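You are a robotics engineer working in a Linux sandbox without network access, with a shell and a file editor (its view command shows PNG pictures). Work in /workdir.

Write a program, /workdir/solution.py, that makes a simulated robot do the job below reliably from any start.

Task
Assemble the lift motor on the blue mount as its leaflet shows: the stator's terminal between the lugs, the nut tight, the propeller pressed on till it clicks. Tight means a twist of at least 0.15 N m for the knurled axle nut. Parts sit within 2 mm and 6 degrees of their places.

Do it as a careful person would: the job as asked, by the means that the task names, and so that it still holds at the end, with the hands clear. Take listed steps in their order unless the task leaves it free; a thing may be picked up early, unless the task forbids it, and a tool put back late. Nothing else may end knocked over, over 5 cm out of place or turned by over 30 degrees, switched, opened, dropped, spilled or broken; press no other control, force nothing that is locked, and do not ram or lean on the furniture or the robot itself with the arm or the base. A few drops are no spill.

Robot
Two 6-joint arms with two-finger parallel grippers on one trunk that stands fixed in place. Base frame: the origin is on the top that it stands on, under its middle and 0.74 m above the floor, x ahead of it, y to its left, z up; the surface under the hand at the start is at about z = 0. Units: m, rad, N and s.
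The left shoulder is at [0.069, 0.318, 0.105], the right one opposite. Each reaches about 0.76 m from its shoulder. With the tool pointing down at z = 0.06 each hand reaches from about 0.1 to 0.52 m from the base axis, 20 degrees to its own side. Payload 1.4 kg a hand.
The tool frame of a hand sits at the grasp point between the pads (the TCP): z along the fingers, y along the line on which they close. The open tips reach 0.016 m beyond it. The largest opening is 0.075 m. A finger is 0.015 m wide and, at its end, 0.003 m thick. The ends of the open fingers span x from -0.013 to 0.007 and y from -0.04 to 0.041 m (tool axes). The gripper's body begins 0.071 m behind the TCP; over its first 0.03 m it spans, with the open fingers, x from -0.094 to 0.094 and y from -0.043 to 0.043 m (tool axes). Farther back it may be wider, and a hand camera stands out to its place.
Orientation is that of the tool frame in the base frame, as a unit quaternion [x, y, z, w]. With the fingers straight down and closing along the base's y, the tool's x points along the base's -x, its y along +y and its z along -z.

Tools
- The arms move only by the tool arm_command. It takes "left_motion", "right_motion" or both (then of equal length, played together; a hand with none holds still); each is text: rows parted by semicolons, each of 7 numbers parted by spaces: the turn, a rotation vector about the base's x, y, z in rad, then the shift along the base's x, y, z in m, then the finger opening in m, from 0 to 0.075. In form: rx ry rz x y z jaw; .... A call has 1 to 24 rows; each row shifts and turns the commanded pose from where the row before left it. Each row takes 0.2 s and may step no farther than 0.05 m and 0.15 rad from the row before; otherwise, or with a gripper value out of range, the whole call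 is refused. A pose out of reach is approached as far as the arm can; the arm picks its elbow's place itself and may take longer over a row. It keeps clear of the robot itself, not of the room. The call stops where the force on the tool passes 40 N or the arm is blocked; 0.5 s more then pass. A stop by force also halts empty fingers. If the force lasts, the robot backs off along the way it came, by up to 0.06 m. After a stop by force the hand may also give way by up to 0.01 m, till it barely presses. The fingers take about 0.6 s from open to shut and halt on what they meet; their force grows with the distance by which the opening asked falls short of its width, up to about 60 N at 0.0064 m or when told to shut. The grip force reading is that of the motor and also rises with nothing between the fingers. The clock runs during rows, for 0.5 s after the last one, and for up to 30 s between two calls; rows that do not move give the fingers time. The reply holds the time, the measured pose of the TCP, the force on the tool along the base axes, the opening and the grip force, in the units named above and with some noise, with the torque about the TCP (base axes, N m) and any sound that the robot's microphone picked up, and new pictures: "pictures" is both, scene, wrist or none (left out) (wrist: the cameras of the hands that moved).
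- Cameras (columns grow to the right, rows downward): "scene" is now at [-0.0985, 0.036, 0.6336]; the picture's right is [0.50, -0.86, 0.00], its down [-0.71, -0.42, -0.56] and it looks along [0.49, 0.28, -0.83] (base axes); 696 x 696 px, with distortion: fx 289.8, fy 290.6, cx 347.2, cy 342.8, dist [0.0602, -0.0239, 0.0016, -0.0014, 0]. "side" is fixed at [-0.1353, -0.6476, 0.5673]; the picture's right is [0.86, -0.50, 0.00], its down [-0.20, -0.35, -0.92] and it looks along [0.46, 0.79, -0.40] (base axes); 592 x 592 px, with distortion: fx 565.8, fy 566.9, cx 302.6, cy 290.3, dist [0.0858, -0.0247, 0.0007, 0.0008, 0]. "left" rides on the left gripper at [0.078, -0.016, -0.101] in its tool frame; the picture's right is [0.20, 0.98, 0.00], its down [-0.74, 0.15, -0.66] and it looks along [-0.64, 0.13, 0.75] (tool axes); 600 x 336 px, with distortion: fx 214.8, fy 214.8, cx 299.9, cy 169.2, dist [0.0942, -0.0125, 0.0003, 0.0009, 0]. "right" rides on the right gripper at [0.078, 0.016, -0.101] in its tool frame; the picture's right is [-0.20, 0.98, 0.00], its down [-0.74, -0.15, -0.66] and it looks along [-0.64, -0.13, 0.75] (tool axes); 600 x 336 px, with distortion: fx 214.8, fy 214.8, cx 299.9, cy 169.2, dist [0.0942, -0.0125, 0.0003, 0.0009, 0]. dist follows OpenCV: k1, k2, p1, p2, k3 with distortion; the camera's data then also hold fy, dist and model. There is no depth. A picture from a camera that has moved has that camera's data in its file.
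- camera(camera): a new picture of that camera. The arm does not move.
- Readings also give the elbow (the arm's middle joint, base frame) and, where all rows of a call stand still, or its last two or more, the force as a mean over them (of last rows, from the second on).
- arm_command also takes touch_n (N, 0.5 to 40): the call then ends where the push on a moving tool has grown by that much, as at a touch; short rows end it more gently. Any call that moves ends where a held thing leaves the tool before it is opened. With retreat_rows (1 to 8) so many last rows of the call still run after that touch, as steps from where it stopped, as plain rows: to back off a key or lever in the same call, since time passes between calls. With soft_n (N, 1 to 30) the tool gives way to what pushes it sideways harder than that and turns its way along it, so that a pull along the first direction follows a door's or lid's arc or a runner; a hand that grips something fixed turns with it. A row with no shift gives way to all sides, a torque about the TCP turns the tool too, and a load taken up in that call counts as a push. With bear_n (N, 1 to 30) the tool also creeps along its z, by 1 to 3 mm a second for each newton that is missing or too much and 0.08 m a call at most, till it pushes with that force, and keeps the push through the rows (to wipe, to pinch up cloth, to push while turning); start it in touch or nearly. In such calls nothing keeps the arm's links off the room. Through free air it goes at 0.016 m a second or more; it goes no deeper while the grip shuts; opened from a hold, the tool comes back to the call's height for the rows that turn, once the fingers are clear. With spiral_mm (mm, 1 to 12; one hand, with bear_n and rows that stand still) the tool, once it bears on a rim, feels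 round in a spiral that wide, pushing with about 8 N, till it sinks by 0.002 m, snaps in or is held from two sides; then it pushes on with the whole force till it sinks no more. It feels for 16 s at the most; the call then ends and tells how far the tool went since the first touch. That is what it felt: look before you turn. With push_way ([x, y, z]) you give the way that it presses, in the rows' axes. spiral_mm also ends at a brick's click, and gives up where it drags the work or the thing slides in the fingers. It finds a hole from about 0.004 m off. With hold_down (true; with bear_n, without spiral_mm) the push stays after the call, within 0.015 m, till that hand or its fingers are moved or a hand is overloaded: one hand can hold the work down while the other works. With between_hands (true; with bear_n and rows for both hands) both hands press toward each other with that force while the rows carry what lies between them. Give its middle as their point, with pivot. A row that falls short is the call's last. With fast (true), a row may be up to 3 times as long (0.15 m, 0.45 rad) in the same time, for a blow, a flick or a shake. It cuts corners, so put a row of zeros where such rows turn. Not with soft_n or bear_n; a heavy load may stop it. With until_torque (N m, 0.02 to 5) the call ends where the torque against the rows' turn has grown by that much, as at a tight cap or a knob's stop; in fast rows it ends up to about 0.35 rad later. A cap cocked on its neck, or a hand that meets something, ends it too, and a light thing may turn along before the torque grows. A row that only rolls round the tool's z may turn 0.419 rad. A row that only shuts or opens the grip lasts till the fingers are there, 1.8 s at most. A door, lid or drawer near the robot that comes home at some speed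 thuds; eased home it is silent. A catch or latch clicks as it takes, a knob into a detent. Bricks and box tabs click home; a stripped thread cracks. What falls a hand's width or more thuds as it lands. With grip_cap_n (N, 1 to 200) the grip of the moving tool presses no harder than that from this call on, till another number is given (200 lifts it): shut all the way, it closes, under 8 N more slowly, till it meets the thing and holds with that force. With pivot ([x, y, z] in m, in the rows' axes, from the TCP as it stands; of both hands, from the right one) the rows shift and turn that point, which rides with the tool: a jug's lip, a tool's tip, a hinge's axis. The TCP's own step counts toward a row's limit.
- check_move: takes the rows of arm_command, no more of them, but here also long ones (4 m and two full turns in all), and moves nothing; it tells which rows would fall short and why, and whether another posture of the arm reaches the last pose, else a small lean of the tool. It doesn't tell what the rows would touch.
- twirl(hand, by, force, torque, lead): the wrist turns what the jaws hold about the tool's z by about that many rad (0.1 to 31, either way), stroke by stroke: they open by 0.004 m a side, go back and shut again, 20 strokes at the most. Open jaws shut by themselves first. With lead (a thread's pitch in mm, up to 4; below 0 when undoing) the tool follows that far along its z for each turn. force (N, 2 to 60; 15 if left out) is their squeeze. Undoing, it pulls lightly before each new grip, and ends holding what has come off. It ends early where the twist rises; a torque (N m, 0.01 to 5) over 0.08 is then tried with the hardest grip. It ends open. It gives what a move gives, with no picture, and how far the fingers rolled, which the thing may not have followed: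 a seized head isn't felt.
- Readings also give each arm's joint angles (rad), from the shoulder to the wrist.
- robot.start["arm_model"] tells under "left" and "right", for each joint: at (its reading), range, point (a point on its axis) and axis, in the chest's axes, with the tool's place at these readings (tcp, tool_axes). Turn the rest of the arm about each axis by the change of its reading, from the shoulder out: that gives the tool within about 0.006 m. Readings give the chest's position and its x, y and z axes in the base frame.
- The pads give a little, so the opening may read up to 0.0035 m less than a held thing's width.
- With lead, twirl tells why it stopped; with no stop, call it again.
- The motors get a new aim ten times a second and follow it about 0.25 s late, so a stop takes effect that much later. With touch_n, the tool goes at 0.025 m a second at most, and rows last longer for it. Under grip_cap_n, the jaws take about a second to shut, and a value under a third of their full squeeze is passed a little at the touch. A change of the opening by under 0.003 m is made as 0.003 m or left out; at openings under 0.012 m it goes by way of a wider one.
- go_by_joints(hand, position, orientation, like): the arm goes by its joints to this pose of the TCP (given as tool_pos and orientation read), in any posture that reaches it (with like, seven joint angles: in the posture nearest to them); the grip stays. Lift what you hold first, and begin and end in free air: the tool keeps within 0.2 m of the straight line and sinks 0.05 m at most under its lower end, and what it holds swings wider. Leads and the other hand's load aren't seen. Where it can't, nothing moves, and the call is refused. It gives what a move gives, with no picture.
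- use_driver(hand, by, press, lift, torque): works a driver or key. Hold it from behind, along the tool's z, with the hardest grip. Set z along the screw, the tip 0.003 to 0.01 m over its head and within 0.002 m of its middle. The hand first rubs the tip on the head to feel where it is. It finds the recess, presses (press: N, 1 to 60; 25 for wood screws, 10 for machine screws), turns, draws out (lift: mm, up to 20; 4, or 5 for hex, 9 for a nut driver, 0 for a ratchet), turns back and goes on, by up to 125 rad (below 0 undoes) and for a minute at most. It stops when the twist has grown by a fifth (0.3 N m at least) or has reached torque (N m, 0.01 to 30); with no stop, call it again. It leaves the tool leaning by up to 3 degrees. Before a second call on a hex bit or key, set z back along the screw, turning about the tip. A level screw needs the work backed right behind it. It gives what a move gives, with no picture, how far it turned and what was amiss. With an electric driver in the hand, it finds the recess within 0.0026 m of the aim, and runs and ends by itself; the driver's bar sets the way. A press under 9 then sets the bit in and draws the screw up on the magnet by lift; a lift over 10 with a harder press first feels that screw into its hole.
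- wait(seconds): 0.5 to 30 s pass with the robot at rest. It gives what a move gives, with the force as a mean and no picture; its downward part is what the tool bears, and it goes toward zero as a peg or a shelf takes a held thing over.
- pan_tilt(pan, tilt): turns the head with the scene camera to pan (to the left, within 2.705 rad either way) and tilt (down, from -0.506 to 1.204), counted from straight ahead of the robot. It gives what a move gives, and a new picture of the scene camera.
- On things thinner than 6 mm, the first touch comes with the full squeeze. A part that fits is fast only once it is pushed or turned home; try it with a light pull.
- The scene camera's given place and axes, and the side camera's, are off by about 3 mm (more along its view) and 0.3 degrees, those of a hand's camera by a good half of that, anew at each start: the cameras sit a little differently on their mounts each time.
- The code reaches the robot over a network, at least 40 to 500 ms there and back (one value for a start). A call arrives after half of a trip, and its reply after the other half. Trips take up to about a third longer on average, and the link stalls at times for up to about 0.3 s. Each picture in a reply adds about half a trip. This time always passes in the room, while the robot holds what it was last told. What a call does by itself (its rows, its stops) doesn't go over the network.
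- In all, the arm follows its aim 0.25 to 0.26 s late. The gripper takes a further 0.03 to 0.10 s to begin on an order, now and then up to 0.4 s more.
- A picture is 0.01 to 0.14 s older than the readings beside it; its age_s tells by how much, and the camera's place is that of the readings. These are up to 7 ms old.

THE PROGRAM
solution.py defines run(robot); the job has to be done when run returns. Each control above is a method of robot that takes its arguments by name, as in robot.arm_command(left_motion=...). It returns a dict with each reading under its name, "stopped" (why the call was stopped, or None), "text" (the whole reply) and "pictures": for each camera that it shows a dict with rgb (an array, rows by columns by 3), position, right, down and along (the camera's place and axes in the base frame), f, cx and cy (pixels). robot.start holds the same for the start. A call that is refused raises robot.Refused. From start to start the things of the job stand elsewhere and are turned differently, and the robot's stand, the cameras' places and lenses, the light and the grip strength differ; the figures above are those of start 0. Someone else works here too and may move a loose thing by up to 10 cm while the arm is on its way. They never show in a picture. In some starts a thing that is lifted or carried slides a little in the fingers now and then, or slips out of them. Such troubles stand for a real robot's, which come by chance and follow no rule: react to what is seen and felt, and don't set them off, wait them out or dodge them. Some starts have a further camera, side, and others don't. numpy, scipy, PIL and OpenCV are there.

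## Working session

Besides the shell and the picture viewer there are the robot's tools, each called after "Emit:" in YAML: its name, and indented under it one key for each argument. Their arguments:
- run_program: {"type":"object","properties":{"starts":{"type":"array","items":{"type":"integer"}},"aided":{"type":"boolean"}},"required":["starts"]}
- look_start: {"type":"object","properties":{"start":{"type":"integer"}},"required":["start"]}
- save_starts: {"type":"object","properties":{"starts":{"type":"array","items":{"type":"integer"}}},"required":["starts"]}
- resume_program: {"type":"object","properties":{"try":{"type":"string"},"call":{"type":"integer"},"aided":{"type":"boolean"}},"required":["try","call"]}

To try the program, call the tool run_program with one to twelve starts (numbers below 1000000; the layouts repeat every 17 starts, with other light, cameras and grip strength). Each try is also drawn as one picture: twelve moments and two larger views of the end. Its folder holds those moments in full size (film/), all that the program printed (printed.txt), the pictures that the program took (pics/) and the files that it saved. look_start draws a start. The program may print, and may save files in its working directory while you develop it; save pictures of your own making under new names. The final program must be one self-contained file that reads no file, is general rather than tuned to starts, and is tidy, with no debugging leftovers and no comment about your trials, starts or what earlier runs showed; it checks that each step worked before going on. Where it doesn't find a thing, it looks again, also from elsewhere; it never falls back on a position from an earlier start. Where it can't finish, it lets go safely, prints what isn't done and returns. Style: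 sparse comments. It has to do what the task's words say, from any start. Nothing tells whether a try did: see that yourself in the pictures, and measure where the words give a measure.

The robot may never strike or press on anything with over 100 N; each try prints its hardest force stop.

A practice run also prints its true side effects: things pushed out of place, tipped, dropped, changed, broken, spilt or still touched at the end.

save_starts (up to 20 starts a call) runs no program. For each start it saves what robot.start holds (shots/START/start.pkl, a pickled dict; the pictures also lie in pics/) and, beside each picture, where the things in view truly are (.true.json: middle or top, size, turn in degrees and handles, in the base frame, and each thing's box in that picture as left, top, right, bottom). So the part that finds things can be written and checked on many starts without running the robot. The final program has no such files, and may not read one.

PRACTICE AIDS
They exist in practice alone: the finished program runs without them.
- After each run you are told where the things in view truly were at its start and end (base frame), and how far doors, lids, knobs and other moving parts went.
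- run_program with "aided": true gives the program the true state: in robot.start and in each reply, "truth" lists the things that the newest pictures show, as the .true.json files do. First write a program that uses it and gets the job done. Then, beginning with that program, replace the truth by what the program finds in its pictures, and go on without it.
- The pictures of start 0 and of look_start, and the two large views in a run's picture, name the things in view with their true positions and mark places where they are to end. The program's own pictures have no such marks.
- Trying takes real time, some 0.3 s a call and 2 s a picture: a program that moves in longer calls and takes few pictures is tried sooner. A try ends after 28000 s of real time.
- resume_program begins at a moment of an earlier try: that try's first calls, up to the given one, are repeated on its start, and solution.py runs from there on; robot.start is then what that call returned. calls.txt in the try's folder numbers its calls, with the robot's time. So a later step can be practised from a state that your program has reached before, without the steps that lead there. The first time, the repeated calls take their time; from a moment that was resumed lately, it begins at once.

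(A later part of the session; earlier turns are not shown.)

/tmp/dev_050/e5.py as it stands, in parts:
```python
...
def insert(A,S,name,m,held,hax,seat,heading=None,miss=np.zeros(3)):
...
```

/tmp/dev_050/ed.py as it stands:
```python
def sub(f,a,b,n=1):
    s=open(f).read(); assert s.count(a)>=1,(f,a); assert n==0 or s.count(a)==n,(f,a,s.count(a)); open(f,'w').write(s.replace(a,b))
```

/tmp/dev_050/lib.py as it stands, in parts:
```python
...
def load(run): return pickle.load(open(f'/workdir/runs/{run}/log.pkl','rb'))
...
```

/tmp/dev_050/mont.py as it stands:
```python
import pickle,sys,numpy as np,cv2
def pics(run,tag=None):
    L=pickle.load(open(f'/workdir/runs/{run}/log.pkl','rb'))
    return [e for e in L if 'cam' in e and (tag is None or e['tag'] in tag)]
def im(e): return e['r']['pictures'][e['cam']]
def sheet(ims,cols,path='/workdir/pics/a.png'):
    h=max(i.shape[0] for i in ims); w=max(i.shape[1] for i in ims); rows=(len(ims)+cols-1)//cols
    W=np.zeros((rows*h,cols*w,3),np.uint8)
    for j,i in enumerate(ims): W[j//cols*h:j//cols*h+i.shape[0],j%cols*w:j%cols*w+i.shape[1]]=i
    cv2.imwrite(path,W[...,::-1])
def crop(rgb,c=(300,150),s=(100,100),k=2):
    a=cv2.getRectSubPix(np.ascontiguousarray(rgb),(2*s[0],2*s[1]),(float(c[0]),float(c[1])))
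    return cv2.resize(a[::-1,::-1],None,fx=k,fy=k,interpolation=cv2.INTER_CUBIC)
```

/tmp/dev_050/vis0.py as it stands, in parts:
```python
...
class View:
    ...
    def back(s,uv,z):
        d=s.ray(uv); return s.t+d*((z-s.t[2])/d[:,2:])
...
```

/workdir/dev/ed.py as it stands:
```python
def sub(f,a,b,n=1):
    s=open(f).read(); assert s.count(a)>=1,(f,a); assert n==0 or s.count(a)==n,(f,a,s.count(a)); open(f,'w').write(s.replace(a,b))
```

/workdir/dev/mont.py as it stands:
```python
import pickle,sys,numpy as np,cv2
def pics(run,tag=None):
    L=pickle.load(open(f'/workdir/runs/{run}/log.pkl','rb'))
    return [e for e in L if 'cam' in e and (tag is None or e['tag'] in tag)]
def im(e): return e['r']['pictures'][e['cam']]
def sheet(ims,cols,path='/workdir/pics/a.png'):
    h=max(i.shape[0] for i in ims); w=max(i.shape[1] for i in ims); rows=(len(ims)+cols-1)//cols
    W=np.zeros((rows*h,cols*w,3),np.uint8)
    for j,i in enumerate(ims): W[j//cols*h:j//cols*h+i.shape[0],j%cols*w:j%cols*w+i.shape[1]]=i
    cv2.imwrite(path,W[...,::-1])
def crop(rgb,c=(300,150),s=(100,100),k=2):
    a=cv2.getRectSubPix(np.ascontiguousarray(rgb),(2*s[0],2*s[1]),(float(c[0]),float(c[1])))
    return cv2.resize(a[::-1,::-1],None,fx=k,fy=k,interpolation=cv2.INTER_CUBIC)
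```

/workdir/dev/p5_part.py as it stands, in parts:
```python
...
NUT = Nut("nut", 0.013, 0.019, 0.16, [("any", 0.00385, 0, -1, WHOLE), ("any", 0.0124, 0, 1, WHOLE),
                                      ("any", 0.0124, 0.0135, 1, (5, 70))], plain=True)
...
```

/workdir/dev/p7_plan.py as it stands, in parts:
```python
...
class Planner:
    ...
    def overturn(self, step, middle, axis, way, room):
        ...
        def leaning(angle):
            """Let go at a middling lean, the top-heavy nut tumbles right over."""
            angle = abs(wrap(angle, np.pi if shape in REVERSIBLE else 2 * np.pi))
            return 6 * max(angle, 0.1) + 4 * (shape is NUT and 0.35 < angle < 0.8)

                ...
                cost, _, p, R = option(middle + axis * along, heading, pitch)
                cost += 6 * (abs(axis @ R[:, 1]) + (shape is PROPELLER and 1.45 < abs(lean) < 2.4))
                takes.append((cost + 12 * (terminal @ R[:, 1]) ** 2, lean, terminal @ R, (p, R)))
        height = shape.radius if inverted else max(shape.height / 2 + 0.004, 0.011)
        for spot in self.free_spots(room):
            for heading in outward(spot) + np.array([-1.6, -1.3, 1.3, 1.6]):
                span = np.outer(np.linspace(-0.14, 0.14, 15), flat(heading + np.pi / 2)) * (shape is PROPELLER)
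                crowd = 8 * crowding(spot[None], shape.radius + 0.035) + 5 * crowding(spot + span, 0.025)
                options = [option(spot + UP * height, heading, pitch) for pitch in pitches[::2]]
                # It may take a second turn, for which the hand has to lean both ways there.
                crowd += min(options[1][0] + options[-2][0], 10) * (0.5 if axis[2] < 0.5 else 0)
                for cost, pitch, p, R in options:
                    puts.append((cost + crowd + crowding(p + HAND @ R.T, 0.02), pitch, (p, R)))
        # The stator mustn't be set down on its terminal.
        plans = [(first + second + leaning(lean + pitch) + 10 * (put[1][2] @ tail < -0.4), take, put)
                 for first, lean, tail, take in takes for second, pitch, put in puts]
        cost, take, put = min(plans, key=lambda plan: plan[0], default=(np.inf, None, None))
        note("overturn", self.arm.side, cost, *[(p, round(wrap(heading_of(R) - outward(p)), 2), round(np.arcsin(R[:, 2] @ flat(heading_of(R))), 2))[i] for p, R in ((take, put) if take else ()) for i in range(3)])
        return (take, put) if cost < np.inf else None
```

```bash
cd /workdir/dev && python3 - <<'E'
from ed import sub
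f='/workdir/dev/p7_plan.py'
sub(f,"for pitch in pitches[::2]]","for pitch in pitches]")
sub(f,"crowd += min(options[1][0] + options[-2][0], 10)","crowd += min(options[3][0] + options[-3][0], 10)")
sub(f,'''            """Let go at a middling lean, the top-heavy nut tumbles right over."""''','''            """Turned too little, a part falls back. Let go at a middling lean, the top-heavy nut tumbles right over."""''')
sub(f,"return 6 * max(angle, 0.1) + 4 * (shape is NUT and 0.35 < angle < 0.8)","return 6 * max(angle, 0.1) + 2 * (angle > 2) + 4 * (shape is NUT and 0.35 < angle < 0.8)")
E
cd /workdir; sed -n '/== bell 0/,$p' runs/055_start2/notes.txt | grep -v -e ' held' -e foot -e enter -e miss -e measure | cut -c1-220 | head -40; for r in 4:bearing 7:spacer 7:propeller 9:spacer 4:bell; do echo "=== $r"; awk -v s=${r#*:} '$2=="=="{c=$3} c==s' runs/055_start${r%:*}/notes.txt | sed -n '/DROP/,$p' | grep -e lies -e MISHAP -e overturn -e DROP -e inspect -e carried | cut -c1-120 | head -32; done
```

```text
200 == bell 0
203 inspect 0.870 0.958 [112.4 43.0 28.2] None T(113 40 z0-28 t0 y-107.0)
203 plan left 0.120 0.030 0.000 0.000
209 grip 0.057
214 DROP [201.2 156.5 113.7]
214 MISHAP DROP
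214 == bell 1
217 new 0.495 [72.0 10.0 22.0]
224 lies 0.767 [73.1 16.1 32.0] 90.000 100.000 T(78 13 z-6-63 t90 y-173.0)
225 overturn left 28.429 [72.6 19.0 37.4] 0.130 0.330 [357.5 501.6 23.9] 1.300 -0.440
   ! 227 arm_command ["left hand out of reach, approached as far as the arm can: row 1 (row 1: the arm would meet the robot's body; short by 0.011 m and 0.0 rad)"]
227 == bell 2
232 new 0.497 [72.0 10.0 22.0]
239 lies 0.765 [73.1 16.1 32.0] 90.000 100.000 T(78 13 z-6-63 t90 y-173.0)
240 overturn left 28.907 [72.6 19.0 37.4] 0.130 0.330 [359.1 499.4 23.9] 1.600 -0.440
   ! 242 arm_command ["left hand out of reach, approached as far as the arm can: row 2 (row 2: the arm would meet the robot's body; short by 0.02 m and 0.0 rad)"]
242 == bell 3
247 new 0.494 [72.0 10.0 22.0]
254 lies 0.763 [73.9 16.1 32.0] 90.000 100.000 T(78 13 z-6-63 t90 y-173.0)
255 overturn left 27.943 [73.4 19.0 37.4] 0.130 0.330 [359.1 499.4 23.9] 1.600 -0.440
   ! 257 arm_command ["left hand out of reach, approached as far as the arm can: row 2 (row 2: the arm would meet the robot's body; short by 0.018 m and 0.0 rad)"]
257 == bell 4
262 new 0.494 [72.0 10.0 22.0]
269 lies 0.763 [73.9 18.3 32.0] 90.000 92.552 T(78 13 z-6-63 t90 y-173.0)
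270 overturn left 34.316 [73.8 19.9 37.9] -0.000 0.110 [359.5 499.6 23.9] 1.300 -0.440
   ! 272 arm_command ["left hand out of reach, approached as far as the arm can: row 1 (row 1: the arm would meet the robot's body; short by 0.005 m and 0.0 rad)"]
272 == bell 5
277 new 0.497 [72.0 10.0 22.0]
284 lies 0.761 [74.0 18.3 32.0] 90.000 92.552 T(78 13 z-6-63 t90 y-173.0)
285 overturn left 33.818 [73.9 19.9 37.9] -0.010 0.110 [359.5 499.6 23.9] 1.300 -0.440
   ! 287 arm_command ["left hand out of reach, approached as far as the arm can: row 1 (row 1: the arm would meet the robot's body; short by 0.011 m and 0.0 rad)"]
287 == bell 6
292 new 0.495 [72.0 10.0 22.0]
299 lies 0.766 [73.9 18.3 32.0] 90.000 92.552 T(78 13 z-6-63 t90 y-173.0)
300 overturn left 34.591 [73.8 19.9 37.9] -0.000 0.110 [357.0 501.3 23.9] 1.600 -0.440
   ! 302 arm_command ["left hand out of reach, approached as far as the arm can: row 1 (row 1: the arm would meet the robot's body; short by 0.01 m and 0.0 rad)"]
302 == bell 7
   ! 303 arm_command ["left hand out of reach, approached as far as the arm can: row 1 (row 1: the arm would meet the robot's body; short by 0.005 m and 0.017 rad)"]
307 new 0.497 [72.0 10.0 22.0]
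314 lies 0.766 [73.9 18.3 32.0] 90.000 92.552 T(78 13 z-6-63 t90 y-173.0)
=== 4:bearing
265 DROP [236.0 4.6 88.3]
265 MISHAP DROP
275 lies 0.836 [235.4 21.9 0.0] 0.000 0.000 T(239 20 z0-7 t180 y114.0)
277 inspect 1 1.000 [235.8 20.9 3.7] None T(239 20 z0-7 t180 y114.0)
317 MISHAP it doesn't come to rest over the axle
335 lies 0.819 [256.1 31.1 0.0] 0.000 0.000 T(260 29 z0-7 t180 y114.0)
337 inspect 1 1.000 [255.8 30.4 4.5] None T(260 29 z0-7 t180 y114.0)
=== 7:spacer
69 DROP [209.6 143.4 96.6]
69 MISHAP DROP
79 lies 0.756 [225.3 155.3 12.0] 0.000 0.000 T(228 152 z8-18 t180 y165.0)
81 inspect 1 0.846 [227.0 156.7 15.4] None T(228 152 z8-18 t180 y165.0)
96 MISHAP the fingers don't get round it
106 lies 0.717 [225.3 155.4 12.0] 0.000 0.000 T(228 152 z8-18 t180 y165.0)
108 inspect 1 0.692 [226.0 154.8 15.6] None T(228 152 z8-18 t180 y165.0)
128 MISHAP the fingers don't get round it
139 lies 0.749 [225.3 155.3 12.0] 0.000 0.000 T(228 152 z8-18 t180 y165.0)
141 inspect 1 0.615 [226.5 156.0 15.5] None T(228 152 z8-18 t180 y165.0)
=== 7:propeller
593 DROP [243.8 413.8 135.2]
593 MISHAP DROP
602 lies 0.788 [306.0 412.0 18.0] 180.000 -65.000 T(311 419 z-3-38 t180 y116.0)
608 lies 0.787 [306.0 412.0 18.0] 180.000 -65.000 T(311 419 z-3-38 t180 y116.0)
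609 overturn left 19.155 [304.8 414.6 42.4] 1.570 -0.660 [292.4 107.4 23.1] 1.310 0.660
622 carried 0.034 T(285 101 z-32-87 t162 y-26.0)
633 lies 0.777 [296.4 103.4 24.0] 160.000 155.000 T(298 101 z-10-64 t161 y-21.0)
634 overturn left 12.690 [299.6 101.9 47.2] 0.250 0.330 [157.6 597.6 24.4] 1.290 -0.660
647 carried 0.037 T(170 585 z-23-125 t108 y99.0)
658 lies 0.487 [185.6 569.6 24.0] 50.000 145.000 T(189 565 z-31-69 t133 y154.0)
664 lies 0 [248.0 392.0 16.0] 0.000 0.000 T(189 565 z-31-69 t133 y154.0)
670 lies 0 [243.8 413.8 16.0] 0.000 0.000 T(189 565 z-31-69 t133 y154.0)
678 lies 0 [248.0 496.0 16.0] 0.000 0.000 T(189 565 z-31-69 t133 y154.0)
686 lies 0.737 [190.0 556.0 24.0] 140.000 -30.000 T(189 565 z-31-69 t133 y154.0)
687 overturn left 13.910 [180.3 561.6 44.6] 1.480 0.000 [372.6 472.5 29.4] 1.590 -0.660
699 carried 0.036 T(383 461 z-11-98 t96 y52.0)
710 lies 0.577 [386.6 444.5 14.0] 40.000 125.000 T(388 441 z-20-58 t107 y140.0)
716 lies 0 [200.0 532.0 16.0] 0.000 0.000 T(388 441 z-20-58 t107 y140.0)
725 lies 0.712 [384.0 436.0 24.0] 110.000 -55.000 T(388 441 z-20-58 t107 y140.0)
726 overturn left 10.361 [388.0 430.3 27.9] -1.340 -0.550 [163.7 593.5 28.1] 1.310 0.660
739 carried 0.036 T(155 604 z8-72 t42 y140.0)
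750 lies 0.688 [177.7 569.5 22.0] 0.000 0.000 T(175 578 z0-40 t0 y133.0)
756 lies 0.769 [175.7 569.5 22.0] 0.000 0.000 T(175 578 z0-40 t0 y133.0)
758 inspect 1 0.845 [177.5 569.3 42.1] [734.6 678.5 -0.2] T(175 578 z0-40 t0 y133.0)
=== 9:spacer
56 DROP [173.9 124.3 96.6]
56 MISHAP DROP
66 lies 0.759 [128.0 86.0 16.0] 90.000 112.552 T(129 85 z5-24 t90 y24.0)
67 overturn left 10.206 [126.3 90.1 20.1] 0.090 0.660 [337.3 529.5 16.9] 1.300 -0.440
74 MISHAP the fingers didn't close on it
86 lies 0.789 [127.3 86.0 16.0] 90.000 112.552 T(129 85 z5-24 t90 y24.0)
87 overturn left 10.574 [125.6 90.1 20.1] 0.090 0.660 [349.7 453.6 16.9] 1.300 -0.440
94 MISHAP the fingers didn't close on it
105 lies 0.783 [127.3 86.7 16.0] 90.000 112.552 T(129 85 z5-24 t90 y24.0)
106 overturn left 10.321 [125.6 90.8 20.1] 0.090 0.660 [349.7 453.6 16.9] 1.300 -0.440
113 MISHAP the fingers didn't close on it
124 lies 0.761 [127.3 86.7 18.0] 90.000 112.552 T(129 85 z5-24 t90 y24.0)
125 overturn left 11.268 [125.4 91.2 21.6] 0.090 0.770 [337.3 529.5 16.9] 1.300 -0.440
132 MISHAP the fingers didn't close on it
144 lies 0.790 [126.6 86.7 18.0] 90.000 112.552 T(129 85 z5-24 t90 y24.0)
145 overturn left 10.177 [124.7 91.2 21.6] 0.090 0.770 [337.3 529.5 16.9] 1.300 -0.440
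151 MISHAP the fingers didn't close on it
163 lies 0.789 [128.0 86.7 18.0] 90.000 120.000 T(129 85 z5-24 t90 y24.0)
164 overturn left 12.602 [128.5 85.8 24.0] 0.210 -0.330 [155.6 550.5 15.1] -1.320 0.660
176 carried 0.012 T(163 552 z32-52 t138 y102.0)
187 lies 0.783 [159.6 550.5 8.0] 0.000 0.000 T(160 551 z0-10 t180 y108.0)
189 inspect 1 0.692 [158.7 552.4 13.8] None T(160 551 z0-10 t180 y108.0)
=== 4:bell
463 DROP [472.4 -105.5 109.1]
463 MISHAP DROP
472 lies 0.797 [507.3 -89.3 10.0] 172.552 180.000 T(512 -91 z0-28 t180 y-89.0)
473 overturn right 14.738 [502.9 -90.3 14.1] -0.200 0.660 [197.3 15.1 34.4] 1.590 -0.660
485 carried 0.057 T(203 15 z19-93 t105 y63.0)
498 lies 0.780 [209.5 51.0 28.0] 90.000 -20.000 T(213 46 z-11-69 t90 y68.0)
504 lies 0.728 [209.5 50.4 26.0] 90.000 -20.000 T(213 46 z-11-69 t90 y68.0)
505 overturn left 12.642 [209.8 50.3 32.1] 0.680 -0.220 [320.1 352.0 22.1] -1.320 0.660
517 carried 0.057 T(323 354 z22-94 t39 y-26.0)
528 lies 0.841 [322.8 343.4 8.0] 0.000 0.000 T(328 345 z0-28 t0 y-32.0)
530 inspect 1 1.000 [323.5 341.8 20.7] None T(328 345 z0-28 t0 y-32.0)
```

```bash
cd /workdir; sed -n '/DROP/,$p' runs/055_start9/notes.txt | head -22 | cut -c1-130; awk '$1>=277 && $1<=322' runs/055_start4/notes.txt | cut -c1-140; awk '$1>=81 && $1<=160' runs/055_start7/notes.txt | grep -e miss -e plan -e MISHAP| cut -c1-140; cat > /tmp/s4.py <<'E'
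import sys; sys.path.insert(0,'/workdir/dev')
from lib import *
ims=[]
for run,idx in (('055_start9',(70,72,90,92)),('055_start7',(86,92,96,128)),('055_start4',(284,292,300,316))):
  L=load(run)
  for i in idx:
    while 'cam' not in L[i]: i-=1
    e=L[i]; ims.append(crop(e['r']['pictures'][e['cam']]['rgb'],(300,135),(95,95),2))
sheet(ims,4)
E
python3 /tmp/s4.py
```

```text
56 DROP [173.9 124.3 96.6]
56 MISHAP DROP
56 == spacer 1
60 new 0.232 [124.0 84.0 22.0]
66 lies 0.759 [128.0 86.0 16.0] 90.000 112.552 T(129 85 z5-24 t90 y24.0)
67 overturn left 10.206 [126.3 90.1 20.1] 0.090 0.660 [337.3 529.5 16.9] 1.300 -0.440
70 again 0.593 [-0.9 -0.6 0.2]
   ! 71 arm_command ["left hand out of reach, approached as far as the arm can: row 3 (row 3: the arm would meet the robot's body;
72 reach [-1.9 6.5 20.9] T(129 85 z5-24 t90 y24.0) [128.0 86.0 16.0]
74 grip 0.000
74 MISHAP the fingers didn't close on it
74 == spacer 2
80 new 0.233 [124.0 84.0 22.0]
86 lies 0.789 [127.3 86.0 16.0] 90.000 112.552 T(129 85 z5-24 t90 y24.0)
87 overturn left 10.574 [125.6 90.1 20.1] 0.090 0.660 [349.7 453.6 16.9] 1.300 -0.440
90 again 0.592 [0.8 0.1 0.6]
   ! 91 arm_command ["left hand out of reach, approached as far as the arm can: row 3 (row 3: the arm would meet the robot's body;
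92 reach [-3.3 5.1 19.8] T(129 85 z5-24 t90 y24.0) [127.3 86.0 16.0]
94 grip 0.000
94 MISHAP the fingers didn't close on it
94 == spacer 3
99 new 0.233 [124.0 84.0 22.0]
277 inspect 1 1.000 [235.8 20.9 3.7] None T(239 20 z0-7 t180 y114.0)
277 plan left 1.411 0.030 1.400 -0.400
280 measure 1.000 [233.9 21.9 5.3] [-0.2 -0.0] None T(239 20 z0-7 t180 y114.0)
280  miss [-3.8 0.9 3.4]
282 measure 1.000 [233.4 22.1 6.3] [-0.4 -0.3] None T(239 20 z0-7 t180 y114.0)
282  miss [-1.5 -1.2 2.7]
284 measure 1.000 [231.8 20.6 6.1] [-0.3 -0.5] None T(239 20 z0-7 t180 y114.0)
284  miss [0.1 -3.3 -0.9]
286 measure 1.000 [231.8 20.4 6.3] [-0.2 -0.7] None T(239 20 z0-7 t180 y114.0)
286  miss [0.1 -3.3 -0.9]
288 measure 1.000 [232.3 20.5 6.5] [-0.1 -0.6] None T(239 20 z0-7 t180 y114.0)
288  miss [-0.7 0.8 -5.1]
290 measure 1.000 [232.1 20.6 6.1] [0.1 -0.4] None T(239 20 z0-7 t180 y114.0)
290  miss [-1.2 1.3 -1.7]
291 grip 0.021
292  held 0.980 [1.5 0.3 12.4] [-30.7 -5.4] 0.980 [1.8 0.3 11.9] 
298  held 0.837 [1.6 0.3 12.4] [-30.0 -4.7] 0.796 [1.5 0.4 12.5] 
298  foot 144 [-0.4 -1.3 84.9] [-5.7 20.3] T(367 49 z85-93 t179 y29.0)
300  held 0.776 [1.6 0.3 12.4] [-28.8 -4.3] 0.776 [1.5 0.3 12.5] 
300  foot 136 [1.1 -2.4 77.4] [-5.7 23.3] T(368 48 z77-85 t179 y29.0)
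302  held 0.714 [1.7 0.3 12.4] [-28.7 -3.5] 0.735 [1.2 0.4 13.1] 
302  foot 131 [-1.1 -0.5 74.6] [4.8 14.4] T(366 50 z75-82 t179 y29.0)
304  held 0.816 [1.6 0.3 12.4] [-27.3 -3.1] 0.796 [1.1 0.4 13.2] 
304  foot 132 [1.4 -2.4 74.2] [-4.8 24.3] T(369 48 z74-82 t179 y29.0)
306  held 0.735 [1.6 0.3 12.4] [-26.5 -3.2] 0.735 [1.2 0.4 13.1] 
306  foot 133 [1.5 -2.3 74.2] [-4.8 24.9] T(369 48 z74-82 t179 y29.0)
308  held 0.694 [1.6 0.3 12.5] [-25.6 -2.8] 0.714 [1.1 0.4 13.2] 
308  foot 133 [1.1 -1.8 74.3] [-2.3 24.3] T(368 48 z74-82 t179 y29.0)
310  held 0.735 [1.6 0.3 12.5] [-25.2 -2.5] 0.776 [1.1 0.4 13.2] 
310  foot 133 [1.3 -1.5 74.2] [-2.3 24.5] T(368 49 z74-82 t179 y29.0)
312  held 0.735 [1.5 0.3 12.5] [-23.9 -2.4] 0.735 [1.1 0.4 13.3] 
312  foot 133 [1.3 -1.3 74.1] [-3.3 26.0] T(368 49 z74-82 t179 y29.0)
314  held 0.735 [1.5 0.3 12.5] [-23.3 -2.0] 0.714 [1.2 0.4 13.1] 
314  foot 135 [1.3 -1.1 74.1] [-2.8 25.9] T(368 49 z74-82 t179 y29.0)
316  held 0.735 [1.5 0.3 12.5] [-22.1 -1.5] 0.714 [1.4 0.4 12.8] 
316  foot 135 [1.2 -1.0 74.2] [-3.7 25.4] T(368 49 z74-82 t179 y29.0)
317 MISHAP it doesn't come to rest over the axle
317 == bearing 5
322  enter [-109.0 -19.6 0.2] [-0.8 0.9 3.1]
81 plan left 0.623 0.030 1.000 -0.200
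84  miss [2.6 -1.8 -2.8]
86  miss [0.6 -0.1 -0.9]
88  miss [2.6 -1.9 -5.1]
90  miss [2.4 -2.2 -4.8]
92  miss [-0.3 0.6 -8.3]
94  miss [-0.7 1.1 -6.0]
96  miss [-0.8 -0.5 -6.7]
96 MISHAP the fingers don't get round it
108 plan left 5.452 0.030 -1.200 0.400
111  miss [1.2 -2.3 0.8]
113  miss [2.8 -4.3 -3.7]
115  miss [3.4 -2.9 -1.7]
117  miss [3.2 -2.0 -0.7]
119  miss [-0.3 1.0 -3.2]
121  miss [-2.1 2.6 -2.4]
123  miss [-1.4 3.2 -1.3]
125  miss [-2.3 2.7 -2.3]
127  miss [-2.0 2.7 -2.2]
128 MISHAP the fingers don't get round it
141 plan left 6.144 0.030 0.800 0.400
144  miss [1.9 -0.3 -0.7]
146  miss [3.8 -1.6 -5.5]
148  miss [3.3 -1.5 -4.8]
150  miss [-3.1 0.8 -6.8]
152  miss [-2.7 0.5 -5.0]
154  miss [-0.4 -0.8 -6.0]
156  miss [-1.9 -0.6 -3.6]
```

View /workdir/pics/a.png

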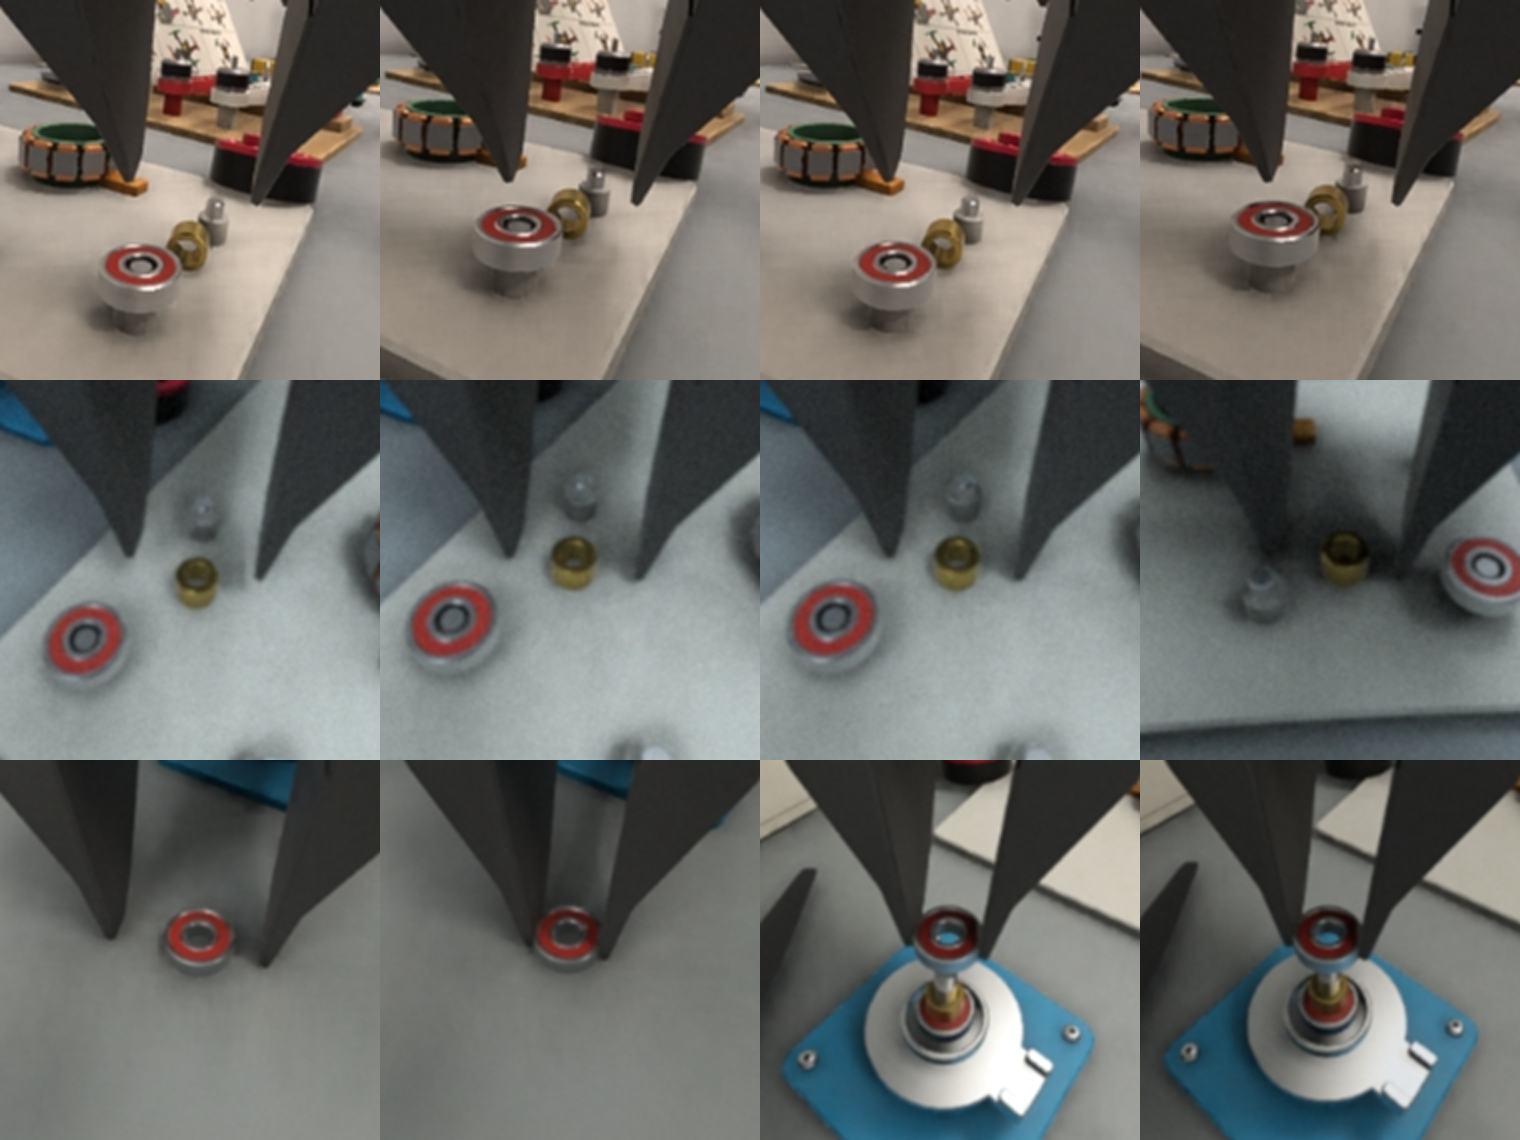

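```bash
cd /workdir/dev; wc -l p*.py; cat mk.sh final.sh
```

```text
  176 p1_core.py
  221 p2_arm.py
  149 p3_vis.py
   29 p4_cal.py
  178 p5_part.py
  103 p6_spot.py
  145 p6b_fall.py
  177 p7_plan.py
  767 p8_job.py
   13 plot.py
 1958 total
#!/bin/sh
cd /workdir/dev; cat p[0-9]*.py dbg.py "$@" > ../solution.py; python -m py_compile ../solution.py; rm -rf ../__pycache__
#!/bin/sh
cd /workdir/dev; cat p[0-9]*.py | grep -vE '^\s*note\(|# debug$|view\.debug' > ../solution.py; python -m py_compile ../solution.py; rm -rf ../__pycache__; awk 'length>120{print FILENAME": "FNR" long"}' ../solution.py; wc -l ../solution.py
```

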